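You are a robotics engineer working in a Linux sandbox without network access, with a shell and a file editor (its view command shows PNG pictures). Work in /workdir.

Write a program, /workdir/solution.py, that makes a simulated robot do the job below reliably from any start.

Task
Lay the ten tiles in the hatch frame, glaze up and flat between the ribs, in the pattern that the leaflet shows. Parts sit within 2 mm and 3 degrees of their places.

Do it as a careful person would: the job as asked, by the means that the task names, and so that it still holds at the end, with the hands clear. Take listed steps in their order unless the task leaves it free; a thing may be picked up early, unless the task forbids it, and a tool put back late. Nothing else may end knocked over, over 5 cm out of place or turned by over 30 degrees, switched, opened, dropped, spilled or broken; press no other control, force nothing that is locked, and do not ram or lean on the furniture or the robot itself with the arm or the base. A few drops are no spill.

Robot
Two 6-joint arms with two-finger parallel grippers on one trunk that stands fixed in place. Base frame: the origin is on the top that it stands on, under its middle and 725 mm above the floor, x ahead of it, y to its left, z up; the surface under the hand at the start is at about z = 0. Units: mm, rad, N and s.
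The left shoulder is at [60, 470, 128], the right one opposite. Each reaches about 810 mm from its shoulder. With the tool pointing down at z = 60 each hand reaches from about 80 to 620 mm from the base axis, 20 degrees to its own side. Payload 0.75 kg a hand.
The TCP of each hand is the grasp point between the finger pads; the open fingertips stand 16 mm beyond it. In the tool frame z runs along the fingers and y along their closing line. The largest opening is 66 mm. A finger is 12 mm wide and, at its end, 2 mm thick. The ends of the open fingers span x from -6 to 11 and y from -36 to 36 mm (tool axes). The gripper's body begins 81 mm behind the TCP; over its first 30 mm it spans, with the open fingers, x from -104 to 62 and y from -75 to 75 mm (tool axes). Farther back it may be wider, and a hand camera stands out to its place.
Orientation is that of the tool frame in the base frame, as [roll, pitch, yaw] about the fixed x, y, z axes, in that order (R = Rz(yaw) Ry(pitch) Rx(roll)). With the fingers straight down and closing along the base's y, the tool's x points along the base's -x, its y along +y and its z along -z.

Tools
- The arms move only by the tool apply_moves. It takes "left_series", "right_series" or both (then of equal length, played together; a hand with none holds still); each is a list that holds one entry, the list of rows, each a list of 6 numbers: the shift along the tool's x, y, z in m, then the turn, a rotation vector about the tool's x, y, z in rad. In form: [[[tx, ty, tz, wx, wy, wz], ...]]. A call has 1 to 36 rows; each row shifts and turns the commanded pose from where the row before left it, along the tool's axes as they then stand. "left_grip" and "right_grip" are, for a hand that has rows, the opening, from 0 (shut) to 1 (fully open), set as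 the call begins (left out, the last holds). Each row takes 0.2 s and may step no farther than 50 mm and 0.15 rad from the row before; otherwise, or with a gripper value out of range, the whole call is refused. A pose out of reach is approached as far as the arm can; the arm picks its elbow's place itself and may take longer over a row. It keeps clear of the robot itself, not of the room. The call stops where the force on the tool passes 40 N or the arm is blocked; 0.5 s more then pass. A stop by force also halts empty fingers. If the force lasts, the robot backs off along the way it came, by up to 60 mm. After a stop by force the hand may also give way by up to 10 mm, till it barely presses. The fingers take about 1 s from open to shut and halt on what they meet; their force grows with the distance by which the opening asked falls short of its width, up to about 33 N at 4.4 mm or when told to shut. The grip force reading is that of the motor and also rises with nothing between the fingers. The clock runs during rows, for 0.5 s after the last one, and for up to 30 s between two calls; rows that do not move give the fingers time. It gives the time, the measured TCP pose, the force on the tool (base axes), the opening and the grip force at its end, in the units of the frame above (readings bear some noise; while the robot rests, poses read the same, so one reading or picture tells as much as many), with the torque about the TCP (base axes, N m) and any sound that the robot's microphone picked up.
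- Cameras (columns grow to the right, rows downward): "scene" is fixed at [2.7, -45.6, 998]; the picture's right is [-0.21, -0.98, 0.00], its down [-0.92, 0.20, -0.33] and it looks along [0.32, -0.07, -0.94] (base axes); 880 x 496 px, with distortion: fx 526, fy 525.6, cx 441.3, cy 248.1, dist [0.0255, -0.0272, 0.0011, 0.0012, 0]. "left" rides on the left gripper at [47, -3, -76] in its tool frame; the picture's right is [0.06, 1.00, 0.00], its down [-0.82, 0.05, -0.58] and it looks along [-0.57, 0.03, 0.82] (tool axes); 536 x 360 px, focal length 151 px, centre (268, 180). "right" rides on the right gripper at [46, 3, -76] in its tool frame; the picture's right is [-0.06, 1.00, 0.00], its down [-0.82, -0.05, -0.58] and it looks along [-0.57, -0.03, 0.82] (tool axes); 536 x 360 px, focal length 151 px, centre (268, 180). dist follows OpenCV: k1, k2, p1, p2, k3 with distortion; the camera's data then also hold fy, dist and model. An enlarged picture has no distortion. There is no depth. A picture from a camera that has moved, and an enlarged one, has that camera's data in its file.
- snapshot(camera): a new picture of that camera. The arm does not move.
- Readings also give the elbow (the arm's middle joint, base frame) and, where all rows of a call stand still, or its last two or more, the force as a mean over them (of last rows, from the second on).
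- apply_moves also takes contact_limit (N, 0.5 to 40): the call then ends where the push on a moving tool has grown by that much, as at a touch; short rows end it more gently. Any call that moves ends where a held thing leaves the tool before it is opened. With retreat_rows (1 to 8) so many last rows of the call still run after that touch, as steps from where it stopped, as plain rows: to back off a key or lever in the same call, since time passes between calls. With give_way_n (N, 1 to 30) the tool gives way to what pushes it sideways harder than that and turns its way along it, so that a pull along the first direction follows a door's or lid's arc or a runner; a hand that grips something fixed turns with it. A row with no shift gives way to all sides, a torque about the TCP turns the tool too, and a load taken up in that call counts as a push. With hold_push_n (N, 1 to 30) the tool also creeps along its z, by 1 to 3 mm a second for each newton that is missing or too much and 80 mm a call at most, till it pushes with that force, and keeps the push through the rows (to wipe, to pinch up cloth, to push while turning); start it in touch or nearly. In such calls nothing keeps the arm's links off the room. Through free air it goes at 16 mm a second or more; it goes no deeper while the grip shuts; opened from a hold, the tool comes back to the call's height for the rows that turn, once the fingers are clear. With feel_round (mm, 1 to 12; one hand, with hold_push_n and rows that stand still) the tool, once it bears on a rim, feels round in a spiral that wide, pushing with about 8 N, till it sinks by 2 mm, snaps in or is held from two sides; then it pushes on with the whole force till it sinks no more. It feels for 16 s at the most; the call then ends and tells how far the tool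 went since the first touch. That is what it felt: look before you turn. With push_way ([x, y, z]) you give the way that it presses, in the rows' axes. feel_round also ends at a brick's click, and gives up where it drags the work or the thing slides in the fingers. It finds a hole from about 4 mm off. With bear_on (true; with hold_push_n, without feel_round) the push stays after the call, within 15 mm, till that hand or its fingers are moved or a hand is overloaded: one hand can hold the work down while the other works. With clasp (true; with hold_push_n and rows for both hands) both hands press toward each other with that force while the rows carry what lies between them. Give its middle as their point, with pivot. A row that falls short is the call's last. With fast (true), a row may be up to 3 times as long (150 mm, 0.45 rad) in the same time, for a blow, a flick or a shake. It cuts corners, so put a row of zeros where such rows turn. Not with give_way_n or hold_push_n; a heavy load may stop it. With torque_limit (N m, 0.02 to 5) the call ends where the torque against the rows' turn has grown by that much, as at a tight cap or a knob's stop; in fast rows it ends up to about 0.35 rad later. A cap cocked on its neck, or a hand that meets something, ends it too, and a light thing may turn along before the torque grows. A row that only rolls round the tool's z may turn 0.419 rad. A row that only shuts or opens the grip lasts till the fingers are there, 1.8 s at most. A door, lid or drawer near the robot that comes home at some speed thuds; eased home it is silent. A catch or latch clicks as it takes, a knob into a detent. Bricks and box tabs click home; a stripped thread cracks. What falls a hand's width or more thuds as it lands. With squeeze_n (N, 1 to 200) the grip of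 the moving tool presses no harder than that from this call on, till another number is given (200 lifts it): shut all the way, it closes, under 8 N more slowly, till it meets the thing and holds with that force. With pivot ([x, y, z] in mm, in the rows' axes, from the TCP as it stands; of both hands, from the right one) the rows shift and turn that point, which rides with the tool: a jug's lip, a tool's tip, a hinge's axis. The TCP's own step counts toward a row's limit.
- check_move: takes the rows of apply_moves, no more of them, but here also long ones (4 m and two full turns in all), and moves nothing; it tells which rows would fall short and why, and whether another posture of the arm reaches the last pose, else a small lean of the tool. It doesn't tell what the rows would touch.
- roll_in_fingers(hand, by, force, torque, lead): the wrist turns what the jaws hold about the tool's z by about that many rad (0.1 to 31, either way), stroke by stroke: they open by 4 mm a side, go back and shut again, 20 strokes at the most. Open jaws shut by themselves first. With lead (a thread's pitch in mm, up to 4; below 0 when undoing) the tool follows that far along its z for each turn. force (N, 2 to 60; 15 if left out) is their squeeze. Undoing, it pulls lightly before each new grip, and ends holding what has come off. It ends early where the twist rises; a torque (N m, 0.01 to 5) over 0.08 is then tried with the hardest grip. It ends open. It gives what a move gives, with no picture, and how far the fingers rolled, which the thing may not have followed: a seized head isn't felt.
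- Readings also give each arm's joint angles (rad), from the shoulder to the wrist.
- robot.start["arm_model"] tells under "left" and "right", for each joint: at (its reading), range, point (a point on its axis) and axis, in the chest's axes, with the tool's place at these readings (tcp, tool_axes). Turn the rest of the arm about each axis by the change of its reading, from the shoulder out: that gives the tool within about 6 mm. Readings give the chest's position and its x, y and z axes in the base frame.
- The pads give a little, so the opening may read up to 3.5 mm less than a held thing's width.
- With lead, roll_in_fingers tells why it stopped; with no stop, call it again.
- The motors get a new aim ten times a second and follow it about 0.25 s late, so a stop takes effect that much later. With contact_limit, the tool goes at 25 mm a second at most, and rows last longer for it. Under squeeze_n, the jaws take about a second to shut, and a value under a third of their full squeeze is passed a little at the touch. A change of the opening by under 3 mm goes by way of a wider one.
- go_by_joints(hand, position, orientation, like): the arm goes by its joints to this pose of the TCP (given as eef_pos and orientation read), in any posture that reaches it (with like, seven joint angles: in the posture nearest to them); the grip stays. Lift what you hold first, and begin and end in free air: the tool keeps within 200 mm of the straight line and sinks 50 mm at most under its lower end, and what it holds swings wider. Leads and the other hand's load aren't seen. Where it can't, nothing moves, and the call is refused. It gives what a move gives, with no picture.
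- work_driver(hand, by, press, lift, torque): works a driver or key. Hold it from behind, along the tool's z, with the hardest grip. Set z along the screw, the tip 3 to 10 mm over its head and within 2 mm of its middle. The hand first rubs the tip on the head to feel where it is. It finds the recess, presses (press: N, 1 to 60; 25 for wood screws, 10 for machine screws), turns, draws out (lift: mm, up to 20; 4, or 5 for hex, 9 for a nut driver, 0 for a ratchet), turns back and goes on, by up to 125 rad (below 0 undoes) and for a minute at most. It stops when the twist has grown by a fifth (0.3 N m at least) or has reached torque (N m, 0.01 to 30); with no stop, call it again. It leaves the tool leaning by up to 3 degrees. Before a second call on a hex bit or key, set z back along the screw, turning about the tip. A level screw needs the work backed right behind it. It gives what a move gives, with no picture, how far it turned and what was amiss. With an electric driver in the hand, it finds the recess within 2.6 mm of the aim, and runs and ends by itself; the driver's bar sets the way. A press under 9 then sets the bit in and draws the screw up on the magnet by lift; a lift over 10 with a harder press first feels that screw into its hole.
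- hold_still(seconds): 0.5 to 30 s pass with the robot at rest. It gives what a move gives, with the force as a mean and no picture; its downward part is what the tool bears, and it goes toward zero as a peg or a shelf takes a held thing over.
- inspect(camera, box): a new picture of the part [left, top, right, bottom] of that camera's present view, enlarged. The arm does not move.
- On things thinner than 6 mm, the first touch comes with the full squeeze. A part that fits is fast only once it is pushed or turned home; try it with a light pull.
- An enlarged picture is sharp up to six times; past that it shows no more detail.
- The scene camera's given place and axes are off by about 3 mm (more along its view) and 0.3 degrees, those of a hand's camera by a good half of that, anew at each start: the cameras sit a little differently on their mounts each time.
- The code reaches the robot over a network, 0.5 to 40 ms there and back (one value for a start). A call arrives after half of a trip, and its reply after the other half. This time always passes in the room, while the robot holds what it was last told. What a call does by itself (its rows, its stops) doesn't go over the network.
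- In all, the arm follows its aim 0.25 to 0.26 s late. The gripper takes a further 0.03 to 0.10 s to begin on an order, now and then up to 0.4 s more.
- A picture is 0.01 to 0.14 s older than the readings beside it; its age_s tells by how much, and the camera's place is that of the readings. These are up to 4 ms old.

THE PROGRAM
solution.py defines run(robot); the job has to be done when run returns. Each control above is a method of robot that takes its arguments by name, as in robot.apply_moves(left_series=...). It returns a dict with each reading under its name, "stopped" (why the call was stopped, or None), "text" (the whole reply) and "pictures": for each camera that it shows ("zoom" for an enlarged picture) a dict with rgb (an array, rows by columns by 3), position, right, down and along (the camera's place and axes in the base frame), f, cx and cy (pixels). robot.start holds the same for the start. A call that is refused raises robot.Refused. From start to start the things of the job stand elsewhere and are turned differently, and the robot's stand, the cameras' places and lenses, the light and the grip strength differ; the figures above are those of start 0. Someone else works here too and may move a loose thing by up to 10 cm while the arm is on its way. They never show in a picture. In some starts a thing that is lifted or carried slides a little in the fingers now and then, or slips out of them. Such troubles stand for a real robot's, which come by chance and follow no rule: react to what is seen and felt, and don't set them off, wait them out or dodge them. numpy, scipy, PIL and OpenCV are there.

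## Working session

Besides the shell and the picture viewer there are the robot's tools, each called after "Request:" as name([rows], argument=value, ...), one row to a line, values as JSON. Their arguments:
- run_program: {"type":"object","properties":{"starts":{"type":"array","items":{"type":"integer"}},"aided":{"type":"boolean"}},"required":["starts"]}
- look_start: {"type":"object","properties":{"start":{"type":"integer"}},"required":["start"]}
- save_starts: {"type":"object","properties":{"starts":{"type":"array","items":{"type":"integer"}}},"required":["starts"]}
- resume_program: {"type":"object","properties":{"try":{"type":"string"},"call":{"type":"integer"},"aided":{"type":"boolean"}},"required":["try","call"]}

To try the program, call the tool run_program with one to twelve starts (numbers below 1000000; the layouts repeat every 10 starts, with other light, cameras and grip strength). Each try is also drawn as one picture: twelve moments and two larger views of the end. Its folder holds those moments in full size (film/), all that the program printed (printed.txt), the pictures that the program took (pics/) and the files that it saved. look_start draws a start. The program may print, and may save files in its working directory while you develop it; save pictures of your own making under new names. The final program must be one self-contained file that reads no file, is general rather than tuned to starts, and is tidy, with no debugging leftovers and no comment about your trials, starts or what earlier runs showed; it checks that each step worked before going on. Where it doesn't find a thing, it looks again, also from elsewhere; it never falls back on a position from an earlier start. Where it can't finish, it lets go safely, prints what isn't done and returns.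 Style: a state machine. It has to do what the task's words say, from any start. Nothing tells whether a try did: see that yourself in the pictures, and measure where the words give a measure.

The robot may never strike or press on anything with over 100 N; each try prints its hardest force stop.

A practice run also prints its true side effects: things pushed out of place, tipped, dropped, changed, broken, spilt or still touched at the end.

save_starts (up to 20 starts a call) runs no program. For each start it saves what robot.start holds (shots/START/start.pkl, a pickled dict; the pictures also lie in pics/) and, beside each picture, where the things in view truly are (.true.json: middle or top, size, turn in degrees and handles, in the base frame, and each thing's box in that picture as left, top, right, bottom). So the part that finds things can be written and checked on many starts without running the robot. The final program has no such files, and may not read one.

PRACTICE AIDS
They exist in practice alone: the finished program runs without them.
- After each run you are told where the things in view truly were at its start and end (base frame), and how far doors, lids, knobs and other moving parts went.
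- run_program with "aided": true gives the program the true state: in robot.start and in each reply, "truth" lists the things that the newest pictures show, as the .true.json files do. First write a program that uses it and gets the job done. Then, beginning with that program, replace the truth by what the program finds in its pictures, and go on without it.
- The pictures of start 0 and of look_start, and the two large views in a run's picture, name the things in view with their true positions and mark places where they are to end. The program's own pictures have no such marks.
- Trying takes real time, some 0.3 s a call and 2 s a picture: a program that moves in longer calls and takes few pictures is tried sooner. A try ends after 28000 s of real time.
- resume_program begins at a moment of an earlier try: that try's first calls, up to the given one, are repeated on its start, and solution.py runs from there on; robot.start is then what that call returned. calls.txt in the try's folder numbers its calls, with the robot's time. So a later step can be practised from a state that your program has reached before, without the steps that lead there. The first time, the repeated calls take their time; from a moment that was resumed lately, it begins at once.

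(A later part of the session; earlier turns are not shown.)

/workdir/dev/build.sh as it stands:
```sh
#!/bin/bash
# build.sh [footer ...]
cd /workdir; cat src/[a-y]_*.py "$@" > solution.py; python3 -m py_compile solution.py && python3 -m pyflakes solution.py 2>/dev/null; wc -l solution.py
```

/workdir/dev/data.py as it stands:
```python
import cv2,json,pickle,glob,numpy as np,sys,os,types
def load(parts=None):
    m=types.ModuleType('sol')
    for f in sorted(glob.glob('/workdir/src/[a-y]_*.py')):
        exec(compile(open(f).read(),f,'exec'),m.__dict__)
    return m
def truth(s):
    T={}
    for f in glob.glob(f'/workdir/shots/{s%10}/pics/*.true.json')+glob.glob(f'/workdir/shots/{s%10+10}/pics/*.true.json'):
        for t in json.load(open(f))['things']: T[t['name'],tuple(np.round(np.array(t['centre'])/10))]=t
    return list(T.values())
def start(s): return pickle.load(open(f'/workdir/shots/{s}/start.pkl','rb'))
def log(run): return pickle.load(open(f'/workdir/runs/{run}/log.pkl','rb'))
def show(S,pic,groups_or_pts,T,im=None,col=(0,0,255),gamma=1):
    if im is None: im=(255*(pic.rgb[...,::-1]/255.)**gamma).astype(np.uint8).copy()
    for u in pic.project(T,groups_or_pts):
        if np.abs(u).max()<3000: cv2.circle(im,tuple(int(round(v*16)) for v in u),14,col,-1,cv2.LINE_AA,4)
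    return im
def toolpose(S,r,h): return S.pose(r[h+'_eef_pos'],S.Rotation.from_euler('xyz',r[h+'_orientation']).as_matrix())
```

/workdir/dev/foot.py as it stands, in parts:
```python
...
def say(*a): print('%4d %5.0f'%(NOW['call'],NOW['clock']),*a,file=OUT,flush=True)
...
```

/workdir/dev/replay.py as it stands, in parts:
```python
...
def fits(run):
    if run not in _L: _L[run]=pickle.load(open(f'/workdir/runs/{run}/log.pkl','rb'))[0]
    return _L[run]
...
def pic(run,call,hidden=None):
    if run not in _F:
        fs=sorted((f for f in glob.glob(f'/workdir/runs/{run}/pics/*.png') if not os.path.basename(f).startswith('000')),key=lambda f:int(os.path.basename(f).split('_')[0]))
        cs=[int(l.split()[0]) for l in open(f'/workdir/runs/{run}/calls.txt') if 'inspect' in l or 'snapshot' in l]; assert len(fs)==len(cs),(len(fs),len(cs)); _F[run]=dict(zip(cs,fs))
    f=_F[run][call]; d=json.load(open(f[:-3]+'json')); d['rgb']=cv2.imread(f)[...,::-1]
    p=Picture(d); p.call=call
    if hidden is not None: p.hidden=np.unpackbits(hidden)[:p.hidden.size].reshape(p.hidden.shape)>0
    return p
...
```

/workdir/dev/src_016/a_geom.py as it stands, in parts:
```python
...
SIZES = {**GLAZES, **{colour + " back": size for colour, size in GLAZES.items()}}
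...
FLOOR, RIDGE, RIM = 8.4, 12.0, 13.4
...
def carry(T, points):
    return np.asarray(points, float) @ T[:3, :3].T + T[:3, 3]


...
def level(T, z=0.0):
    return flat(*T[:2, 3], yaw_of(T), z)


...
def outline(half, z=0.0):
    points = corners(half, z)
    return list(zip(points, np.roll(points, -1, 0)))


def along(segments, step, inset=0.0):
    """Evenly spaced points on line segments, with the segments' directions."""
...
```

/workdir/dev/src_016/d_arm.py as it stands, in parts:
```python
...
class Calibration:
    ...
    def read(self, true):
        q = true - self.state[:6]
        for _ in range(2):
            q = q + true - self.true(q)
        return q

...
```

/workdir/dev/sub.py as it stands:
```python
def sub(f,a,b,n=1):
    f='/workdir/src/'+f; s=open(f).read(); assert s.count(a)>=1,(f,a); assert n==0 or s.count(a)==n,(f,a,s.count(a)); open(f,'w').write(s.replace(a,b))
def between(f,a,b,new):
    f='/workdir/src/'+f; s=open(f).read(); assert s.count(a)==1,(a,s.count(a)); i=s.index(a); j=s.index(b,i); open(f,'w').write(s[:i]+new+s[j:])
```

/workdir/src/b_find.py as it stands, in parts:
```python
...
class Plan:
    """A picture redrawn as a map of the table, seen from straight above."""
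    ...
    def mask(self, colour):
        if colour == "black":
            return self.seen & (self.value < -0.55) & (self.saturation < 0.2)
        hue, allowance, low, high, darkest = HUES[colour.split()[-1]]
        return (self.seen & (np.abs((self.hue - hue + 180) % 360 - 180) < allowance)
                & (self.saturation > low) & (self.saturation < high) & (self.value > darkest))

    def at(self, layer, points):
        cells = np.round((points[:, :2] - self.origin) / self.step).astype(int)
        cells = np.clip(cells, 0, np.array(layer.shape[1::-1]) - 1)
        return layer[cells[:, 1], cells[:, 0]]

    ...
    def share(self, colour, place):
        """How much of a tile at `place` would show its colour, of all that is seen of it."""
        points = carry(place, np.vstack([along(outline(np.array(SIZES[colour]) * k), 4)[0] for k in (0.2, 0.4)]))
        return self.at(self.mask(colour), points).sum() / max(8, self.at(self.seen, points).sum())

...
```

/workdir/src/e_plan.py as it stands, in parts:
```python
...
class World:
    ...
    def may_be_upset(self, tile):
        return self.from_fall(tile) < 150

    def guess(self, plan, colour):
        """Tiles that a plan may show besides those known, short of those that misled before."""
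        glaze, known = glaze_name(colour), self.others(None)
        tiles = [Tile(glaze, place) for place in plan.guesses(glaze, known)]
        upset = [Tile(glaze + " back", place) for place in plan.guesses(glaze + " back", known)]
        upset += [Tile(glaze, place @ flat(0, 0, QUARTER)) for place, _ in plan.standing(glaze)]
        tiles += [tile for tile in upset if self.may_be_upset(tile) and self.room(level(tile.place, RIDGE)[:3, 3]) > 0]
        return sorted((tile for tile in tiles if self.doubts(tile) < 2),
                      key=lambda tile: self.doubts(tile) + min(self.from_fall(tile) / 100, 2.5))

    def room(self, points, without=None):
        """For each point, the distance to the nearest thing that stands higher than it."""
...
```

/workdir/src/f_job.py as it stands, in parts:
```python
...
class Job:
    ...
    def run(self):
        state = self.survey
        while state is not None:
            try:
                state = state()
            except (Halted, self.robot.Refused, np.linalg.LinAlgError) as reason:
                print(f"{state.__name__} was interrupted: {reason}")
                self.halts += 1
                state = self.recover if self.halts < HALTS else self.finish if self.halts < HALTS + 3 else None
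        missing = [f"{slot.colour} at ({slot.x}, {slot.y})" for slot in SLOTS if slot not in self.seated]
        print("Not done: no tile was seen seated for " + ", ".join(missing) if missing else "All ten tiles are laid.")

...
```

```bash
cd /workdir/dev; cat > e.py <<'E'
from sub import *
sub('e_plan.py','''if self.may_be_upset(tile) and self.room(level(tile.place, RIDGE)[:3, 3]) > 0]''','''if self.may_be_upset(tile)]''')
E
python3 e.py; cat > t_back.py <<'E'
from replay import *
def things(T): return T['things'] if isinstance(T,dict) else T
cases=[]
for run in '015_start47 015_start53 016_start61 016_start62 016_start64 016_start66'.split():
    best={}
    for e in fits(run):
        if e['state']!='approach' or e['name']!='fit_tile' or 'back' not in e['args'][0]: continue
        T,sp,seen,agree=e['fit']
        if agree<max(12,.58*seen): continue
        p=pic(run,e['call'],e['hidden']); c=e['camera']; W=c@T; col=e['args'][0]; x,y,z=W[:3,3]
        pl=Plan(p,c,(x-200,x+200,y-200,y+200),1.5,z+10); sh=pl.share(col,W)
        if sh<=.6: continue
        ring=carry(W,along(outline(np.array(SIZES[col])/2+6),4)[0]); rs=pl.at(pl.mask(col),ring).sum()/max(1,pl.at(pl.seen,ring).sum())
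        ok=any(t['tilt']>150 and np.linalg.norm(t['centre'][:2]-W[:2,3])<30 for t in things(e['truth']))
        print(run,e['call'],col,'TRUE' if ok else 'false','%.2f %d'%(agree/seen,agree),'share %.2f ring %.2f'%(sh,rs),W[:3,3])
E
python3 t_back.py
```

```text
015_start47 43 red back TRUE 1.00 36 share 1.00 ring 0.00 [ 445.9 -260.8   -0.5]
015_start47 61 red back TRUE 1.00 36 share 1.00 ring 0.00 [ 188.7 -239.9   -0.8]
015_start47 202 yellow back TRUE 1.00 51 share 1.00 ring 0.00 [287.  272.3  -1.1]
015_start47 217 yellow back TRUE 1.00 51 share 1.00 ring 0.00 [283.7 265.   -0.4]
015_start47 411 teal back TRUE 1.00 88 share 1.00 ring 0.00 [500.9 362.    2.3]
015_start53 57 red back TRUE 1.00 35 share 1.00 ring 0.00 [403.2 305.9  -0.1]
015_start53 314 red back TRUE 0.71 21 share 0.93 ring 0.00 [ 246.1 -134.6    0. ]
015_start53 314 red back TRUE 1.00 31 share 0.98 ring 0.00 [ 243.8 -136.9    8.8]
015_start53 314 red back TRUE 1.00 31 share 1.00 ring 0.00 [ 243.8 -137.     9. ]
015_start53 314 red back TRUE 1.00 31 share 1.00 ring 0.00 [ 243.8 -137.1    9.1]
015_start53 314 red back TRUE 0.68 20 share 0.98 ring 0.00 [ 242.6 -134.2    0.1]
015_start53 314 red back TRUE 1.00 31 share 1.00 ring 0.00 [ 243.8 -137.     8.8]
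015_start53 314 red back TRUE 1.00 31 share 1.00 ring 0.00 [ 243.8 -137.1    9. ]
015_start53 314 red back TRUE 1.00 31 share 1.00 ring 0.00 [ 243.8 -137.1    9.2]
015_start53 323 red back TRUE 0.73 32 share 1.00 ring 0.00 [ 244.3 -138.4    1.6]
015_start53 323 red back TRUE 1.00 46 share 0.93 ring 0.00 [ 245.4 -137.8    8.7]
015_start53 323 red back TRUE 1.00 46 share 0.89 ring 0.00 [ 245.3 -137.6    9.2]
015_start53 323 red back TRUE 1.00 31 share 0.93 ring 0.00 [ 245.  -137.6    9.9]
015_start53 323 red back TRUE 0.73 32 share 1.00 ring 0.00 [ 244.3 -138.5    1.7]
015_start53 323 red back TRUE 1.00 46 share 0.93 ring 0.00 [ 245.4 -137.7    8.8]
015_start53 323 red back TRUE 1.00 46 share 0.89 ring 0.00 [ 245.3 -137.5    9.2]
015_start53 323 red back TRUE 1.00 31 share 0.93 ring 0.00 [ 245.  -137.6    9.9]
015_start53 341 red back TRUE 1.00 37 share 1.00 ring 0.00 [ 434.  -238.5   -1.5]
016_start61 534 cream back TRUE 1.00 87 share 1.00 ring 0.00 [ 368.5 -409.1   -1.7]
016_start61 552 cream back TRUE 1.00 88 share 1.00 ring 0.00 [ 368.4 -407.    -0.8]
016_start62 450 cream back TRUE 1.00 53 share 0.99 ring 0.00 [ 374.2 -303.1   -1.2]
016_start62 452 cream back TRUE 1.00 84 share 1.00 ring 0.00 [ 376.2 -304.3   -1. ]
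016_start64 38 black back TRUE 1.00 36 share 1.00 ring 0.00 [433.4 332.7  -1.7]
016_start64 282 cream back TRUE 1.00 87 share 1.00 ring 0.00 [ 441.5 -367.    -0.1]
016_start66 32 black back TRUE 1.00 34 share 1.00 ring 0.00 [ 436.  -348.2   -2.3]
016_start66 489 cream back TRUE 1.00 85 share 1.00 ring 0.00 [236.4 303.9   0.1]
```

```bash
cd /workdir; dev/build.sh dev/foot.py dev/exp_flip.py; cd dev; python3 t_plan.py 2>&1 | tail -5
```

```text
2004 solution.py
5 10s yelL r404 c0 via[175.  15.] | yelR r498 c0 >r347 c0 | bluR r155 c16 p17 via[190. -15.] | bluR r473 c0 >r389 c0 | blaR r240 c0 >r429 c0 | redL r313 c0 via[190.   0.] | redR r488 c0 >r412 c0 | redL r565 c6 via[190.   0.] | redR r488 c0 >r306 c0 | blaR r443 c8 >r328 c1 | teaR r570 c3 >r364 c1 | teaL r462 c2 via[190.  15.] | teaR r502 c0 >r386 c1 | creR r247 c0 >r447 c1 | creR r411 c4 >r290 c1
6 9s yelL r306 c0 >r497 c0 | bluR r381 c0 via[160.  30.] | bluL r451 c0 >r460 c0 | blaR r489 c0 via[160.  30.] | blaL r451 c0 >r510 c0 | redL r243 c0 >r490 c0 | redL r377 c0 >r474 c0 | blaR r417 c3 via[160.  30.] | blaL r451 c0 >r453 c1 | teaL r234 c0 >r552 c2 | teaL r449 c8 >r405 c1 | creR r414 c0 via[160.   0.] | creL r481 c0 >r448 c1 | creR r549 c11 >r517 c1
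7 8s yelL r334 c0 via[160.   0.] | yelR r481 c0 >r451 c0 | bluR r224 c0 >r493 c0 | blaR r298 c0 >r532 c0 | redL r249 c0 via[175. -30.] | redR r455 c0 >r516 c0 | redL r431 c0 via[175. -30.] | redR r455 c0 >r411 c0 | blaR r457 c3 >r433 c1 | teaL r378 c0 via[160.   0.] | teaR r481 c0 >r465 c1 | teaL r467 c6 >r530 c2 | creR r313 c0 >r551 c2 | creR r396 c3 >r394 c1
8 10s yelL r461 c1 via[190. -45.] | yelR r445 c0 >r411 c0 | bluR r209 c0 >r454 c0 | blaR r313 c0 >r491 c1 | redL r348 c0 via[175. -30.] | redR r455 c0 >r476 c0 | redL r601 c10 via[175. -30.] | redR r455 c0 >r372 c0 | blaR r349 c0 >r395 c1 | teaR r545 c1 >r423 c1 | teaL r568 c18 via[190.   0.] | teaR r488 c0 >r454 c1 | creR r433 c7 LEAF27 >r512 c1 | creR r173 c15 p17 via[190. -15.] | creR r473 c0 >r353 c1
9 10s yelL r316 c0 via[175. -45.] | yelR r440 c0 >r421 c0 | bluR r218 c0 >r463 c0 | blaR r268 c0 >r502 c0 | redL r402 c0 via[175. -45.] | redR r440 c0 >r486 c0 | redL r428 c0 via[175. -45.] | redR r440 c0 >r380 c0 | blaR r373 c1 LEAF33 >r403 c1 | teaR r530 c1 >r435 c1 | teaL r478 c3 via[175.   0.] | teaR r484 c0 >r460 c1 | creR r340 c0 >r521 c1 | creR r380 c1 >r364 c1
```

Request:
run_program(starts=[61,62,68], aided=true)

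```text
start 61: the program ran to its end; ended at 206 s after 87 calls; force stops 0; side effects: none; picture: runs/017_start61/film.png
truly, at the start (base frame, mm): hatch frame middle [279.0, -131.0, 7.0], turned -94.0 degrees; long tile middle [244.0, -306.0, 5.0], turned -14.0 degrees; long tile middle [521.0, 135.0, 5.0], turned -57.0 degrees; long tile middle [413.0, -519.0, 5.0], turned -69.0 degrees; long tile middle [183.0, 68.0, 5.0], turned -5.0 degrees; square tile middle [320.0, -490.0, 5.0], turned -75.0 degrees; square tile middle [334.0, 123.0, 5.0], turned -95.0 degrees; narrow tile middle [412.0, 84.0, 5.0], turned -52.0 degrees; narrow tile middle [352.0, -360.0, 5.0], turned 25.0 degrees; narrow tile middle [208.0, 192.0, 5.0], turned -1.0 degrees; narrow tile middle [266.0, -559.0, 5.0], turned 33.0 degrees; leaflet middle [623.0, -213.0, 133.0], turned -108.0 degrees
truly, at the end (base frame, mm): hatch frame middle [279.0, -131.0, 7.0], turned -94.0 degrees; long tile middle [244.0, -306.0, 5.0], turned -14.0 degrees; long tile middle [521.0, 135.0, 5.0], turned -57.0 degrees; long tile middle [413.0, -519.0, 5.0], turned -69.0 degrees; long tile middle [183.0, 68.0, 5.0], turned -5.0 degrees; square tile middle [320.0, -490.0, 5.0], turned -75.0 degrees; square tile middle [334.0, 123.0, 5.0], turned -95.0 degrees; narrow tile middle [386.0, 234.0, 5.0], turned 0.0 degrees; narrow tile middle [208.0, 192.0, 5.0], turned -1.0 degrees; narrow tile middle [266.0, -559.0, 5.0], turned 33.0 degrees
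Traceback (most recent call last):
  File "solution.py", line 1960, in run
    try: Job(Proxy(robot)).run()
         ~~~~~~~~~~~~~~~~~~~~~^^
  File "solution.py", line 1339, in run
    state = state()
  File "solution.py", line 1951, in g
    say(n.upper(),extra); r=f(self)
                            ~^^^^^^
  File "solution.py", line 1605, in approach
    for colour in [glaze + " back"] * upset + [glaze]:
                  ~~~~~~~~~~~~~~~~~~^~~~~~~
TypeError: can't multiply sequence by non-int of type 'numpy.bool'

start 62: the program ran to its end; ended at 163 s after 71 calls; force stops 0; side effects: none; picture: runs/017_start62/film.png
truly, at the start (base frame, mm): hatch frame middle [315.0, -111.0, 7.0], turned -101.0 degrees; long tile middle [261.0, -310.0, 5.0], turned 7.0 degrees; long tile middle [447.0, 170.0, 5.0], turned -105.0 degrees; long tile middle [419.0, -491.0, 5.0], turned -76.0 degrees; long tile middle [188.0, 75.0, 5.0], turned -4.0 degrees; square tile middle [316.0, -411.0, 5.0], turned -59.0 degrees; square tile middle [334.0, 177.0, 5.0], turned -126.0 degrees; narrow tile middle [274.0, 81.0, 5.0], turned -87.0 degrees; narrow tile middle [430.0, -349.0, 5.0], turned 20.0 degrees; narrow tile middle [198.0, 226.0, 5.0], turned 16.0 degrees; narrow tile middle [307.0, -578.0, 5.0], turned -16.0 degrees; leaflet middle [658.0, -221.0, 133.0], turned -95.0 degrees
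truly, at the end (base frame, mm): hatch frame middle [315.0, -111.0, 7.0], turned -101.0 degrees; long tile middle [261.0, -310.0, 5.0], turned 7.0 degrees; long tile middle [447.0, 170.0, 5.0], turned -105.0 degrees; long tile middle [419.0, -491.0, 5.0], turned -76.0 degrees; long tile middle [188.0, 75.0, 5.0], turned -4.0 degrees; square tile middle [316.0, -411.0, 5.0], turned -59.0 degrees; square tile middle [334.0, 177.0, 5.0], turned -126.0 degrees; narrow tile middle [274.0, 81.0, 5.0], turned -87.0 degrees; narrow tile middle [430.0, -349.0, 5.0], turned 20.0 degrees; narrow tile middle [198.0, 226.0, 5.0], turned 16.0 degrees; narrow tile middle [274.0, -645.0, 5.0], turned -17.0 degrees
Traceback (most recent call last):
  File "solution.py", line 1960, in run
    try: Job(Proxy(robot)).run()
         ~~~~~~~~~~~~~~~~~~~~~^^
  File "solution.py", line 1339, in run
    state = state()
  File "solution.py", line 1951, in g
    say(n.upper(),extra); r=f(self)
                            ~^^^^^^
  File "solution.py", line 1605, in approach
    for colour in [glaze + " back"] * upset + [glaze]:
                  ~~~~~~~~~~~~~~~~~~^~~~~~~
TypeError: can't multiply sequence by non-int of type 'numpy.bool'

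start 68: the program ran to its end; ended at 119 s after 57 calls; force stops 0; side effects: none; picture: runs/017_start68/film.png
truly, at the start (base frame, mm): hatch frame middle [351.0, -144.0, 7.0], turned -98.0 degrees; long tile middle [162.0, -330.0, 5.0], turned -2.0 degrees; long tile middle [525.0, 144.0, 5.0], turned -101.0 degrees; long tile middle [488.0, -403.0, 5.0], turned -92.0 degrees; long tile middle [272.0, 32.0, 5.0], turned -1.0 degrees; square tile middle [266.0, -433.0, 5.0], turned -110.0 degrees; square tile middle [422.0, 185.0, 5.0], turned -119.0 degrees; narrow tile middle [460.0, 21.0, 5.0], turned -77.0 degrees; narrow tile middle [402.0, -398.0, 5.0], turned -27.0 degrees; narrow tile middle [281.0, 201.0, 5.0], turned 14.0 degrees; narrow tile middle [370.0, -515.0, 5.0], turned 25.0 degrees; leaflet middle [641.0, -235.0, 133.0], turned -92.0 degrees
truly, at the end (base frame, mm): hatch frame middle [351.0, -144.0, 7.0], turned -98.0 degrees; long tile middle [162.0, -330.0, 5.0], turned -2.0 degrees; long tile middle [525.0, 144.0, 5.0], turned -101.0 degrees; long tile middle [488.0, -403.0, 5.0], turned -92.0 degrees; long tile middle [272.0, 32.0, 5.0], turned -1.0 degrees; square tile middle [266.0, -433.0, 5.0], turned -110.0 degrees; square tile middle [422.0, 185.0, 5.0], turned -119.0 degrees; narrow tile middle [460.0, 21.0, 5.0], turned -77.0 degrees; narrow tile middle [402.0, -398.0, 5.0], turned -27.0 degrees; narrow tile middle [281.0, 201.0, 5.0], turned 14.0 degrees; narrow tile middle [386.0, -578.0, 5.0], turned 23.0 degrees; leaflet middle [641.0, -235.0, 133.0], turned -92.0 degrees
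Traceback (most recent call last):
  File "solution.py", line 1960, in run
    try: Job(Proxy(robot)).run()
         ~~~~~~~~~~~~~~~~~~~~~^^
  File "solution.py", line 1339, in run
    state = state()
  File "solution.py", line 1951, in g
    say(n.upper(),extra); r=f(self)
                            ~^^^^^^
  File "solution.py", line 1605, in approach
    for colour in [glaze + " back"] * upset + [glaze]:
                  ~~~~~~~~~~~~~~~~~~^~~~~~~
TypeError: can't multiply sequence by non-int of type 'numpy.bool'
```

```bash
cd /workdir/dev; cat > e.py <<'E'
from sub import *
sub('f_job.py','''        for colour in [glaze + " back"] * upset + [glaze]:''','''        for colour in (glaze + " back", glaze) if upset else (glaze,):''')
sub('f_job.py','''            except (Halted, self.robot.Refused, np.linalg.LinAlgError) as reason:''','''            except Exception as reason:  # a halt, a refused call or a failed computation''')
E
python3 e.py; python3 - <<'E'
s=open('/workdir/dev/foot.py').read()
s=s.replace("say(n.upper(),extra); r=f(self)\n","""say(n.upper(),extra)
        try: r=f(self)
        except Halted: raise
        except Exception: say('EXCEPTION',traceback.format_exc()); print(traceback.format_exc()[-500:]); raise
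""")
open('/workdir/dev/foot.py','w').write(s)
E
cd ..; dev/build.sh dev/foot.py dev/exp_flip.py; python3 dev/story.py 017_start61 017_start62 017_start68 2>&1 | tail; grep -E "TOPPLE|APPROACH" runs/017*/log.txt | sed -e 's/Slot([^)]*)//' -e 's/direct.*ODD/ODD/' | cut -c1-220
```

```text
2007 solution.py
   File "solution.py", line 1339, in run
     state = state()
   File "solution.py", line 1951, in g
     say(n.upper(),extra); r=f(self)
                             ~^^^^^^
   File "solution.py", line 1605, in approach
     for colour in [glaze + " back"] * upset + [glaze]:
                   ~~~~~~~~~~~~~~~~~~^~~~~~~
 TypeError: can't multiply sequence by non-int of type 'numpy.bool'
 57 119 real 129 cpu 5
runs/017_start61/log.txt:  23    82 APPROACH  left <black> [401.6  78.    0. ] r=520 ODD []
runs/017_start61/log.txt:  40   108 TOPPLE foot [ 402.2   70.6    0.    -0.    -0.  -140.9] height 23 ODD [('narrow', [401.0, 73.0, 12.0], -49.0, 90)]
runs/017_start61/log.txt:  47   131 APPROACH  left <black back> [386.5  55.    4. ] r=528 ODD [('narrow', [389.0, 63.0, 5.0], -49.0, 180)]
runs/017_start61/log.txt:  62   154 APPROACH  left <black back> [385. 195.   0.] r=426 ODD [('narrow', [385.0, 202.0, 5.0], -1.0, 180)]
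runs/017_start61/log.txt:  77   178 TOPPLE foot [386.1 206.2   0.    0.    0.   89.9] height 23 ODD [('narrow', [386.0, 218.0, 12.0], 1.0, 90)]
runs/017_start61/log.txt:  85   203 APPROACH  right <black> [ 259.6 -560.9    0. ] r=219 ODD []
runs/017_start62/log.txt:  22    76 APPROACH  right <black> [ 286.4 -579.     0. ] r=251 ODD []
runs/017_start62/log.txt:  40   106 TOPPLE foot [ 303.4 -588.3    0.    -0.    -0.  -107.2] height 23 ODD [('narrow', [295.0, -596.0, 12.0], -15.0, 90)]
runs/017_start62/log.txt:  46   118 APPROACH  right <black back> [ 295.1 -606.4    4. ] r=272 ODD [('narrow', [290.0, -612.0, 5.0], -16.0, 180)]
runs/017_start62/log.txt:  63   145 TOPPLE foot [ 287.7 -622.6    0.    -0.    -0.  -106.7] height 23 ODD [('narrow', [278.0, -631.0, 12.0], -16.0, 90)]
runs/017_start62/log.txt:  69   156 APPROACH  right <black> [ 279.5 -637.7    4. ] r=276 ODD []
runs/017_start68/log.txt:  10    27 APPROACH  right <black> [ 370.2 -512.4    0. ] r=313 ODD []
runs/017_start68/log.txt:  26    57 TOPPLE foot [ 380.8 -520.     0.     0.     0.   -65.7] height 23 ODD [('narrow', [372.0, -532.0, 12.0], 24.0, 90)]
runs/017_start68/log.txt:  32    69 APPROACH  right <black back> [ 384.7 -537.1    4. ] r=332 ODD [('narrow', [378.0, -546.0, 5.0], 24.0, 180)]
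runs/017_start68/log.txt:  48    94 TOPPLE foot [ 390.5 -551.1    0.     0.     0.   -67. ] height 23 ODD [('narrow', [380.0, -564.0, 12.0], 23.0, 90)]
runs/017_start68/log.txt:  54   105 APPROACH  right <black> [ 393.9 -568.4    4. ] r=348 ODD []
```

Request:
run_program(starts=[61,62,68], aided=true)

```text
start 61: the program ran to its end; ended at 1016 s after 535 calls; force stops 0; side effects: none; picture: runs/018_start61/film.png
truly, at the start (base frame, mm): hatch frame middle [279.0, -131.0, 7.0], turned -94.0 degrees; long tile middle [244.0, -306.0, 5.0], turned -14.0 degrees; long tile middle [521.0, 135.0, 5.0], turned -57.0 degrees; long tile middle [413.0, -519.0, 5.0], turned -69.0 degrees; long tile middle [183.0, 68.0, 5.0], turned -5.0 degrees; square tile middle [320.0, -490.0, 5.0], turned -75.0 degrees; square tile middle [334.0, 123.0, 5.0], turned -95.0 degrees; narrow tile middle [412.0, 84.0, 5.0], turned -52.0 degrees; narrow tile middle [352.0, -360.0, 5.0], turned 25.0 degrees; narrow tile middle [208.0, 192.0, 5.0], turned -1.0 degrees; narrow tile middle [266.0, -559.0, 5.0], turned 33.0 degrees; leaflet middle [623.0, -213.0, 133.0], turned -108.0 degrees
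truly, at the end (base frame, mm): hatch frame middle [279.0, -131.0, 7.0], turned -94.0 degrees; long tile middle [186.0, -358.0, 5.0], turned -16.0 degrees; long tile middle [521.0, 135.0, 5.0], turned -57.0 degrees; long tile middle [302.0, -55.0, 13.0], turned -5.0 degrees; long tile middle [183.0, 68.0, 5.0], turned -5.0 degrees; square tile middle [273.0, -105.0, 13.0], turned -5.0 degrees; square tile middle [334.0, 123.0, 5.0], turned -95.0 degrees; narrow tile middle [218.0, -139.0, 13.0], turned -4.0 degrees; narrow tile middle [216.0, -166.0, 13.0], turned 175.0 degrees; narrow tile middle [311.0, -108.0, 13.0], turned -94.0 degrees; narrow tile middle [338.0, -110.0, 13.0], turned 85.0 degrees
carry_over was interrupted: stopped in row 10 (right hand): the held thing left the tool; the commanded pose is now the measured one
Not done: no tile was seen seated for yellow at (26, 0), teal at (52, 52), teal at (-52, -52), cream at (78, -26)

start 62: the program ran to its end; ended at 800 s after 427 calls; force stops 0; side effects: none; picture: runs/018_start62/film.png
truly, at the start (base frame, mm): hatch frame middle [315.0, -111.0, 7.0], turned -101.0 degrees; long tile middle [261.0, -310.0, 5.0], turned 7.0 degrees; long tile middle [447.0, 170.0, 5.0], turned -105.0 degrees; long tile middle [419.0, -491.0, 5.0], turned -76.0 degrees; long tile middle [188.0, 75.0, 5.0], turned -4.0 degrees; square tile middle [316.0, -411.0, 5.0], turned -59.0 degrees; square tile middle [334.0, 177.0, 5.0], turned -126.0 degrees; narrow tile middle [274.0, 81.0, 5.0], turned -87.0 degrees; narrow tile middle [430.0, -349.0, 5.0], turned 20.0 degrees; narrow tile middle [198.0, 226.0, 5.0], turned 16.0 degrees; narrow tile middle [307.0, -578.0, 5.0], turned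 -16.0 degrees; leaflet middle [658.0, -221.0, 133.0], turned -95.0 degrees
truly, at the end (base frame, mm): hatch frame middle [315.0, -111.0, 7.0], turned -101.0 degrees; long tile middle [261.0, -310.0, 5.0], turned 7.0 degrees; long tile middle [447.0, 170.0, 5.0], turned -105.0 degrees; long tile middle [347.0, -38.0, 13.0], turned -11.0 degrees; long tile middle [188.0, 75.0, 5.0], turned -4.0 degrees; square tile middle [311.0, -85.0, 13.0], turned -11.0 degrees; square tile middle [334.0, 177.0, 5.0], turned -126.0 degrees; narrow tile middle [375.0, -96.0, 13.0], turned -101.0 degrees; narrow tile middle [350.0, -91.0, 13.0], turned 79.0 degrees; narrow tile middle [249.0, -138.0, 13.0], turned 170.0 degrees; narrow tile middle [254.0, -112.0, 13.0], turned -11.0 degrees
turn_over was interrupted: out of reach
Not done: no tile was seen seated for yellow at (26, 0), teal at (52, 52), teal at (-52, -52), cream at (78, -26)

start 68: the program ran to its end; ended at 788 s after 476 calls; force stops 0; side effects: none; picture: runs/018_start68/film.png
truly, at the start (base frame, mm): hatch frame middle [351.0, -144.0, 7.0], turned -98.0 degrees; long tile middle [162.0, -330.0, 5.0], turned -2.0 degrees; long tile middle [525.0, 144.0, 5.0], turned -101.0 degrees; long tile middle [488.0, -403.0, 5.0], turned -92.0 degrees; long tile middle [272.0, 32.0, 5.0], turned -1.0 degrees; square tile middle [266.0, -433.0, 5.0], turned -110.0 degrees; square tile middle [422.0, 185.0, 5.0], turned -119.0 degrees; narrow tile middle [460.0, 21.0, 5.0], turned -77.0 degrees; narrow tile middle [402.0, -398.0, 5.0], turned -27.0 degrees; narrow tile middle [281.0, 201.0, 5.0], turned 14.0 degrees; narrow tile middle [370.0, -515.0, 5.0], turned 25.0 degrees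; leaflet middle [641.0, -235.0, 133.0], turned -92.0 degrees
truly, at the end (base frame, mm): hatch frame middle [351.0, -144.0, 7.0], turned -98.0 degrees; long tile middle [162.0, -330.0, 5.0], turned -2.0 degrees; long tile middle [525.0, 144.0, 5.0], turned -101.0 degrees; long tile middle [488.0, -403.0, 5.0], turned -92.0 degrees; long tile middle [378.0, -69.0, 13.0], turned 172.0 degrees; square tile middle [346.0, -117.0, 13.0], turned -7.0 degrees; square tile middle [422.0, 185.0, 5.0], turned -119.0 degrees; narrow tile middle [289.0, -148.0, 13.0], turned 172.0 degrees; narrow tile middle [384.0, -122.0, 13.0], turned -97.0 degrees; narrow tile middle [286.0, -174.0, 13.0], turned 173.0 degrees; narrow tile middle [410.0, -126.0, 13.0], turned -97.0 degrees
turn_over was interrupted: a pose was out of reach
Not done: no tile was seen seated for yellow at (26, 0), teal at (52, 52), teal at (-52, -52), cream at (78, -26)
```

```bash
cd /workdir/dev; python3 story.py 018_start61 018_start62 018_start68; grep -E "EXCEPTION" ../runs/018*/log.txt | head
```

```text
== 018_start61 survey@0 spoil@22
23 82s black(-26,65): Al49 g turn_over@36 topple@41 seek_tile@45 Al^23 g blocked@58 Al^49 g down Al^49 g blocked@84 turn_over@86 topple@91 seek_tile@95 Ar49 g c lay(3) [1.0/1.9 RIDE6/20?] rub [0.2/0.2] spoil@133
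134 269s red(-26,39): Al49 g turn_over@144 seek_tile@149 Al49 topple@153 seek_tile@158 Al49 g blocked@172 down Ar49 g c lay(2) [0.7/0.1] spoil@205
205 391s red(39,-52): Ar49 seek_tile@207 spoil@209 Ar49 g blocked@221 spoil@222 Ar49 g turn_over@232 seek_tile@237 Ar23 topple@242 seek_tile@246 Ar23 g c lay(4) [0.5/-0.4] spoil@276
277 531s black(13,-52): Al49 g topple@291 seek_tile@297 Ar^49 Ar^49 g down Ar^49 g blocked@330 Ar^49 g turn_over@342 topple@347 seek_tile@351 Ar49 g c lay(3) [0.7/2.6?] rub [0.8/0.7] spoil@388
388 728s cream(-78,26): Ar g turn_over@396 topple@401 seek_tile@404 Ar^ g turn_over@419 topple@424 seek_tile@428 Ar g c lay(3) [0.4/0.2] spoil@457
457 858s blue(-26,0): Ar g turn_over@467 topple@472 seek_tile@476 Ar^ g turn_over@487 topple@492 seek_tile@495 Ar g c STOP@508:slip recover@508 seek_tile@510 Ar(5) g c lay(2) [0.4/-0.3]
 535 1016 real 1235 cpu 50
== 018_start62 survey@0 spoil@22
22 76s black(-26,65): Ar49 seek_tile@25 spoil@27 Al49 g turn_over@36 topple@41 seek_tile@45 Al^23 g down Al^49 g blocked@77 turn_over@79 topple@84 seek_tile@88 Ar49 g c lay(4) [0.5/1.1] spoil@131
131 268s red(-26,39): Ar49 g turn_over@139 seek_tile@144 Ar49 topple@149 seek_tile@153 Ar49 g c lay(3) [0.5/-0.0] spoil@182
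183 369s red(39,-52): Al49 g turn_over@191 seek_tile@196 Al49 topple@201 seek_tile@205 Al49 g blocked@218 down Ar23 g c lay(3) [0.3/-0.1] spoil@259
259 509s black(13,-52): Ar49 g recover@267 down Ar49 g c lay(3) [1.9/4.0?] rub [1.2/1.1] spoil@310
310 583s cream(-78,26): Ar g turn_over@320 topple@325 seek_tile@329 Ar^ g turn_over@340 topple@345 seek_tile@349 Ar g c lay(2) [0.8/-0.0] spoil@378
378 709s blue(-26,0): Ar g turn_over@386 topple@391 seek_tile@395 Ar g c lay(3) [1.1/0.3]
 427 800 real 973 cpu 37
== 018_start68 survey@0 spoil@10
10 27s black(-26,65): Ar49 g turn_over@19 topple@24 seek_tile@28 Ar^49 g turn_over@38 topple@43 seek_tile@47 Ar23 g c lay(2) [0.9/-0.4] spoil@74
74 147s red(-26,39): Ar49 g turn_over@84 seek_tile@89 Ar49 topple@93 seek_tile@97 Ar49 g c lay(3) [0.5/-0.1] spoil@127
128 241s red(39,-52): Al49 g turn_over@143 seek_tile@148 Al49 topple@153 seek_tile@157 Al49 g down Ar49 g c lay(3) [0.4/0.1] spoil@211
212 379s black(13,-52): Al23 g Al49 g blocked@254 Al23 g blocked@275 Al49 g down Ar49 g c lay(3) [0.8/2.4?] rub [0.8/1.1] spoil@333
334 547s cream(-78,26): Al g turn_over@348 topple@353 seek_tile@356 Ar Al^ g turn_over@370 recover@371 down Al^ g turn_over@388 topple@393 seek_tile@397 Al g down Ar g c lay(3) [0.2/0.1] spoil@438
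438 738s blue(-26,0): Ar g c lay(5) [0.3/0.0]
 476 788 real 991 cpu 42
```

```bash
cd /workdir; dev/build.sh dev/foot.py; cat dev/story.py
```

```text
1965 solution.py
import sys,re
# story.py run...: one short token per state, one line per slot
for run in sys.argv[1:]:
    L=open(f'/workdir/runs/{run}/log.txt').read().split('\n'); print('==',run,end=''); slot=None; ver='-'; looks=0
    for l in L:
        m=re.match(r' *(\d+) +(\d+) +(.*)',l)
        if not m:
            if l.strip(): print('\n',l[:200],end='')
            continue
        c,t,x=m.groups(); w=x.split()[0] if x.split() else ''
        if w=='APPROACH':
            s=re.search(r"colour='(\w+)', x=(-?\d+), y=(-?\d+), yaw=[\d.]+\) (\w)",x)
            if s.groups()[:3]!=slot: slot=s.groups()[:3]; print('\n%s %ss %s(%s,%s):'%(c,t,*slot),end='')
            print(' A%s%s%s'%(s[4],'^' if 'back>' in x else '',re.search(r'width (\d+)',x)[1] if slot[0] in('red','black') else ''),end='')
        elif w=='REVISITED': print(' %s%s'%(x.split()[1][:3],x.split()[4][0]),end='')
        elif w=='verdict': v=x.split(); ver=('' if v[1]=='2' else 'n'+v[1]+' ')+v[2]+'/'+v[4]
        elif w=='CHECK':
            if looks: print('(%d)'%looks,end=''); looks=0
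        elif w=='offset': looks+=1
        elif w=='BLOCKED': print(' blocked@'+c,end='')
        elif w in('TRUE','rubs'):
            m=re.search(r'tilt (\d+) z \[(-?\d+).0, (\d+)',x); print(' [%s%s%s]'%(ver,'' if not m or m.groups()==('0','8','18') else ' RIDE%s/%s'%(m[1],m[3]),'' if 'SEATED' in x else '?'),end='')
        elif w=='STOPPED': print(' STOP@%s:%s'%(c,'slip' if 'left the tool' in x else re.search(r'\d+ N',x)[0] if ' N' in x else x[20:70]),end='')
        elif w in('SET_DOWN','CARRY_OVER','LAY','SEEK_TILE','SEEK_FRAME','SURVEY','RECOVER','RUB_IN','GRASP','REVIEW','BIAS','SET_BACK','TURN_OVER','TOPPLE','SPOIL'):
            if looks: print('(%d)'%looks,end=''); looks=0
            if w=='REVIEW': print('\n%s %ss'%(c,t),end='')
            print(' '+{'SET_DOWN':'down','CARRY_OVER':'c','LAY':'lay','GRASP':'g','RUB_IN':'rub','BIAS':'*'}.get(w,w.lower()+'@'+c),end='')
        elif w=='real': print('\n',c,t,x)
```

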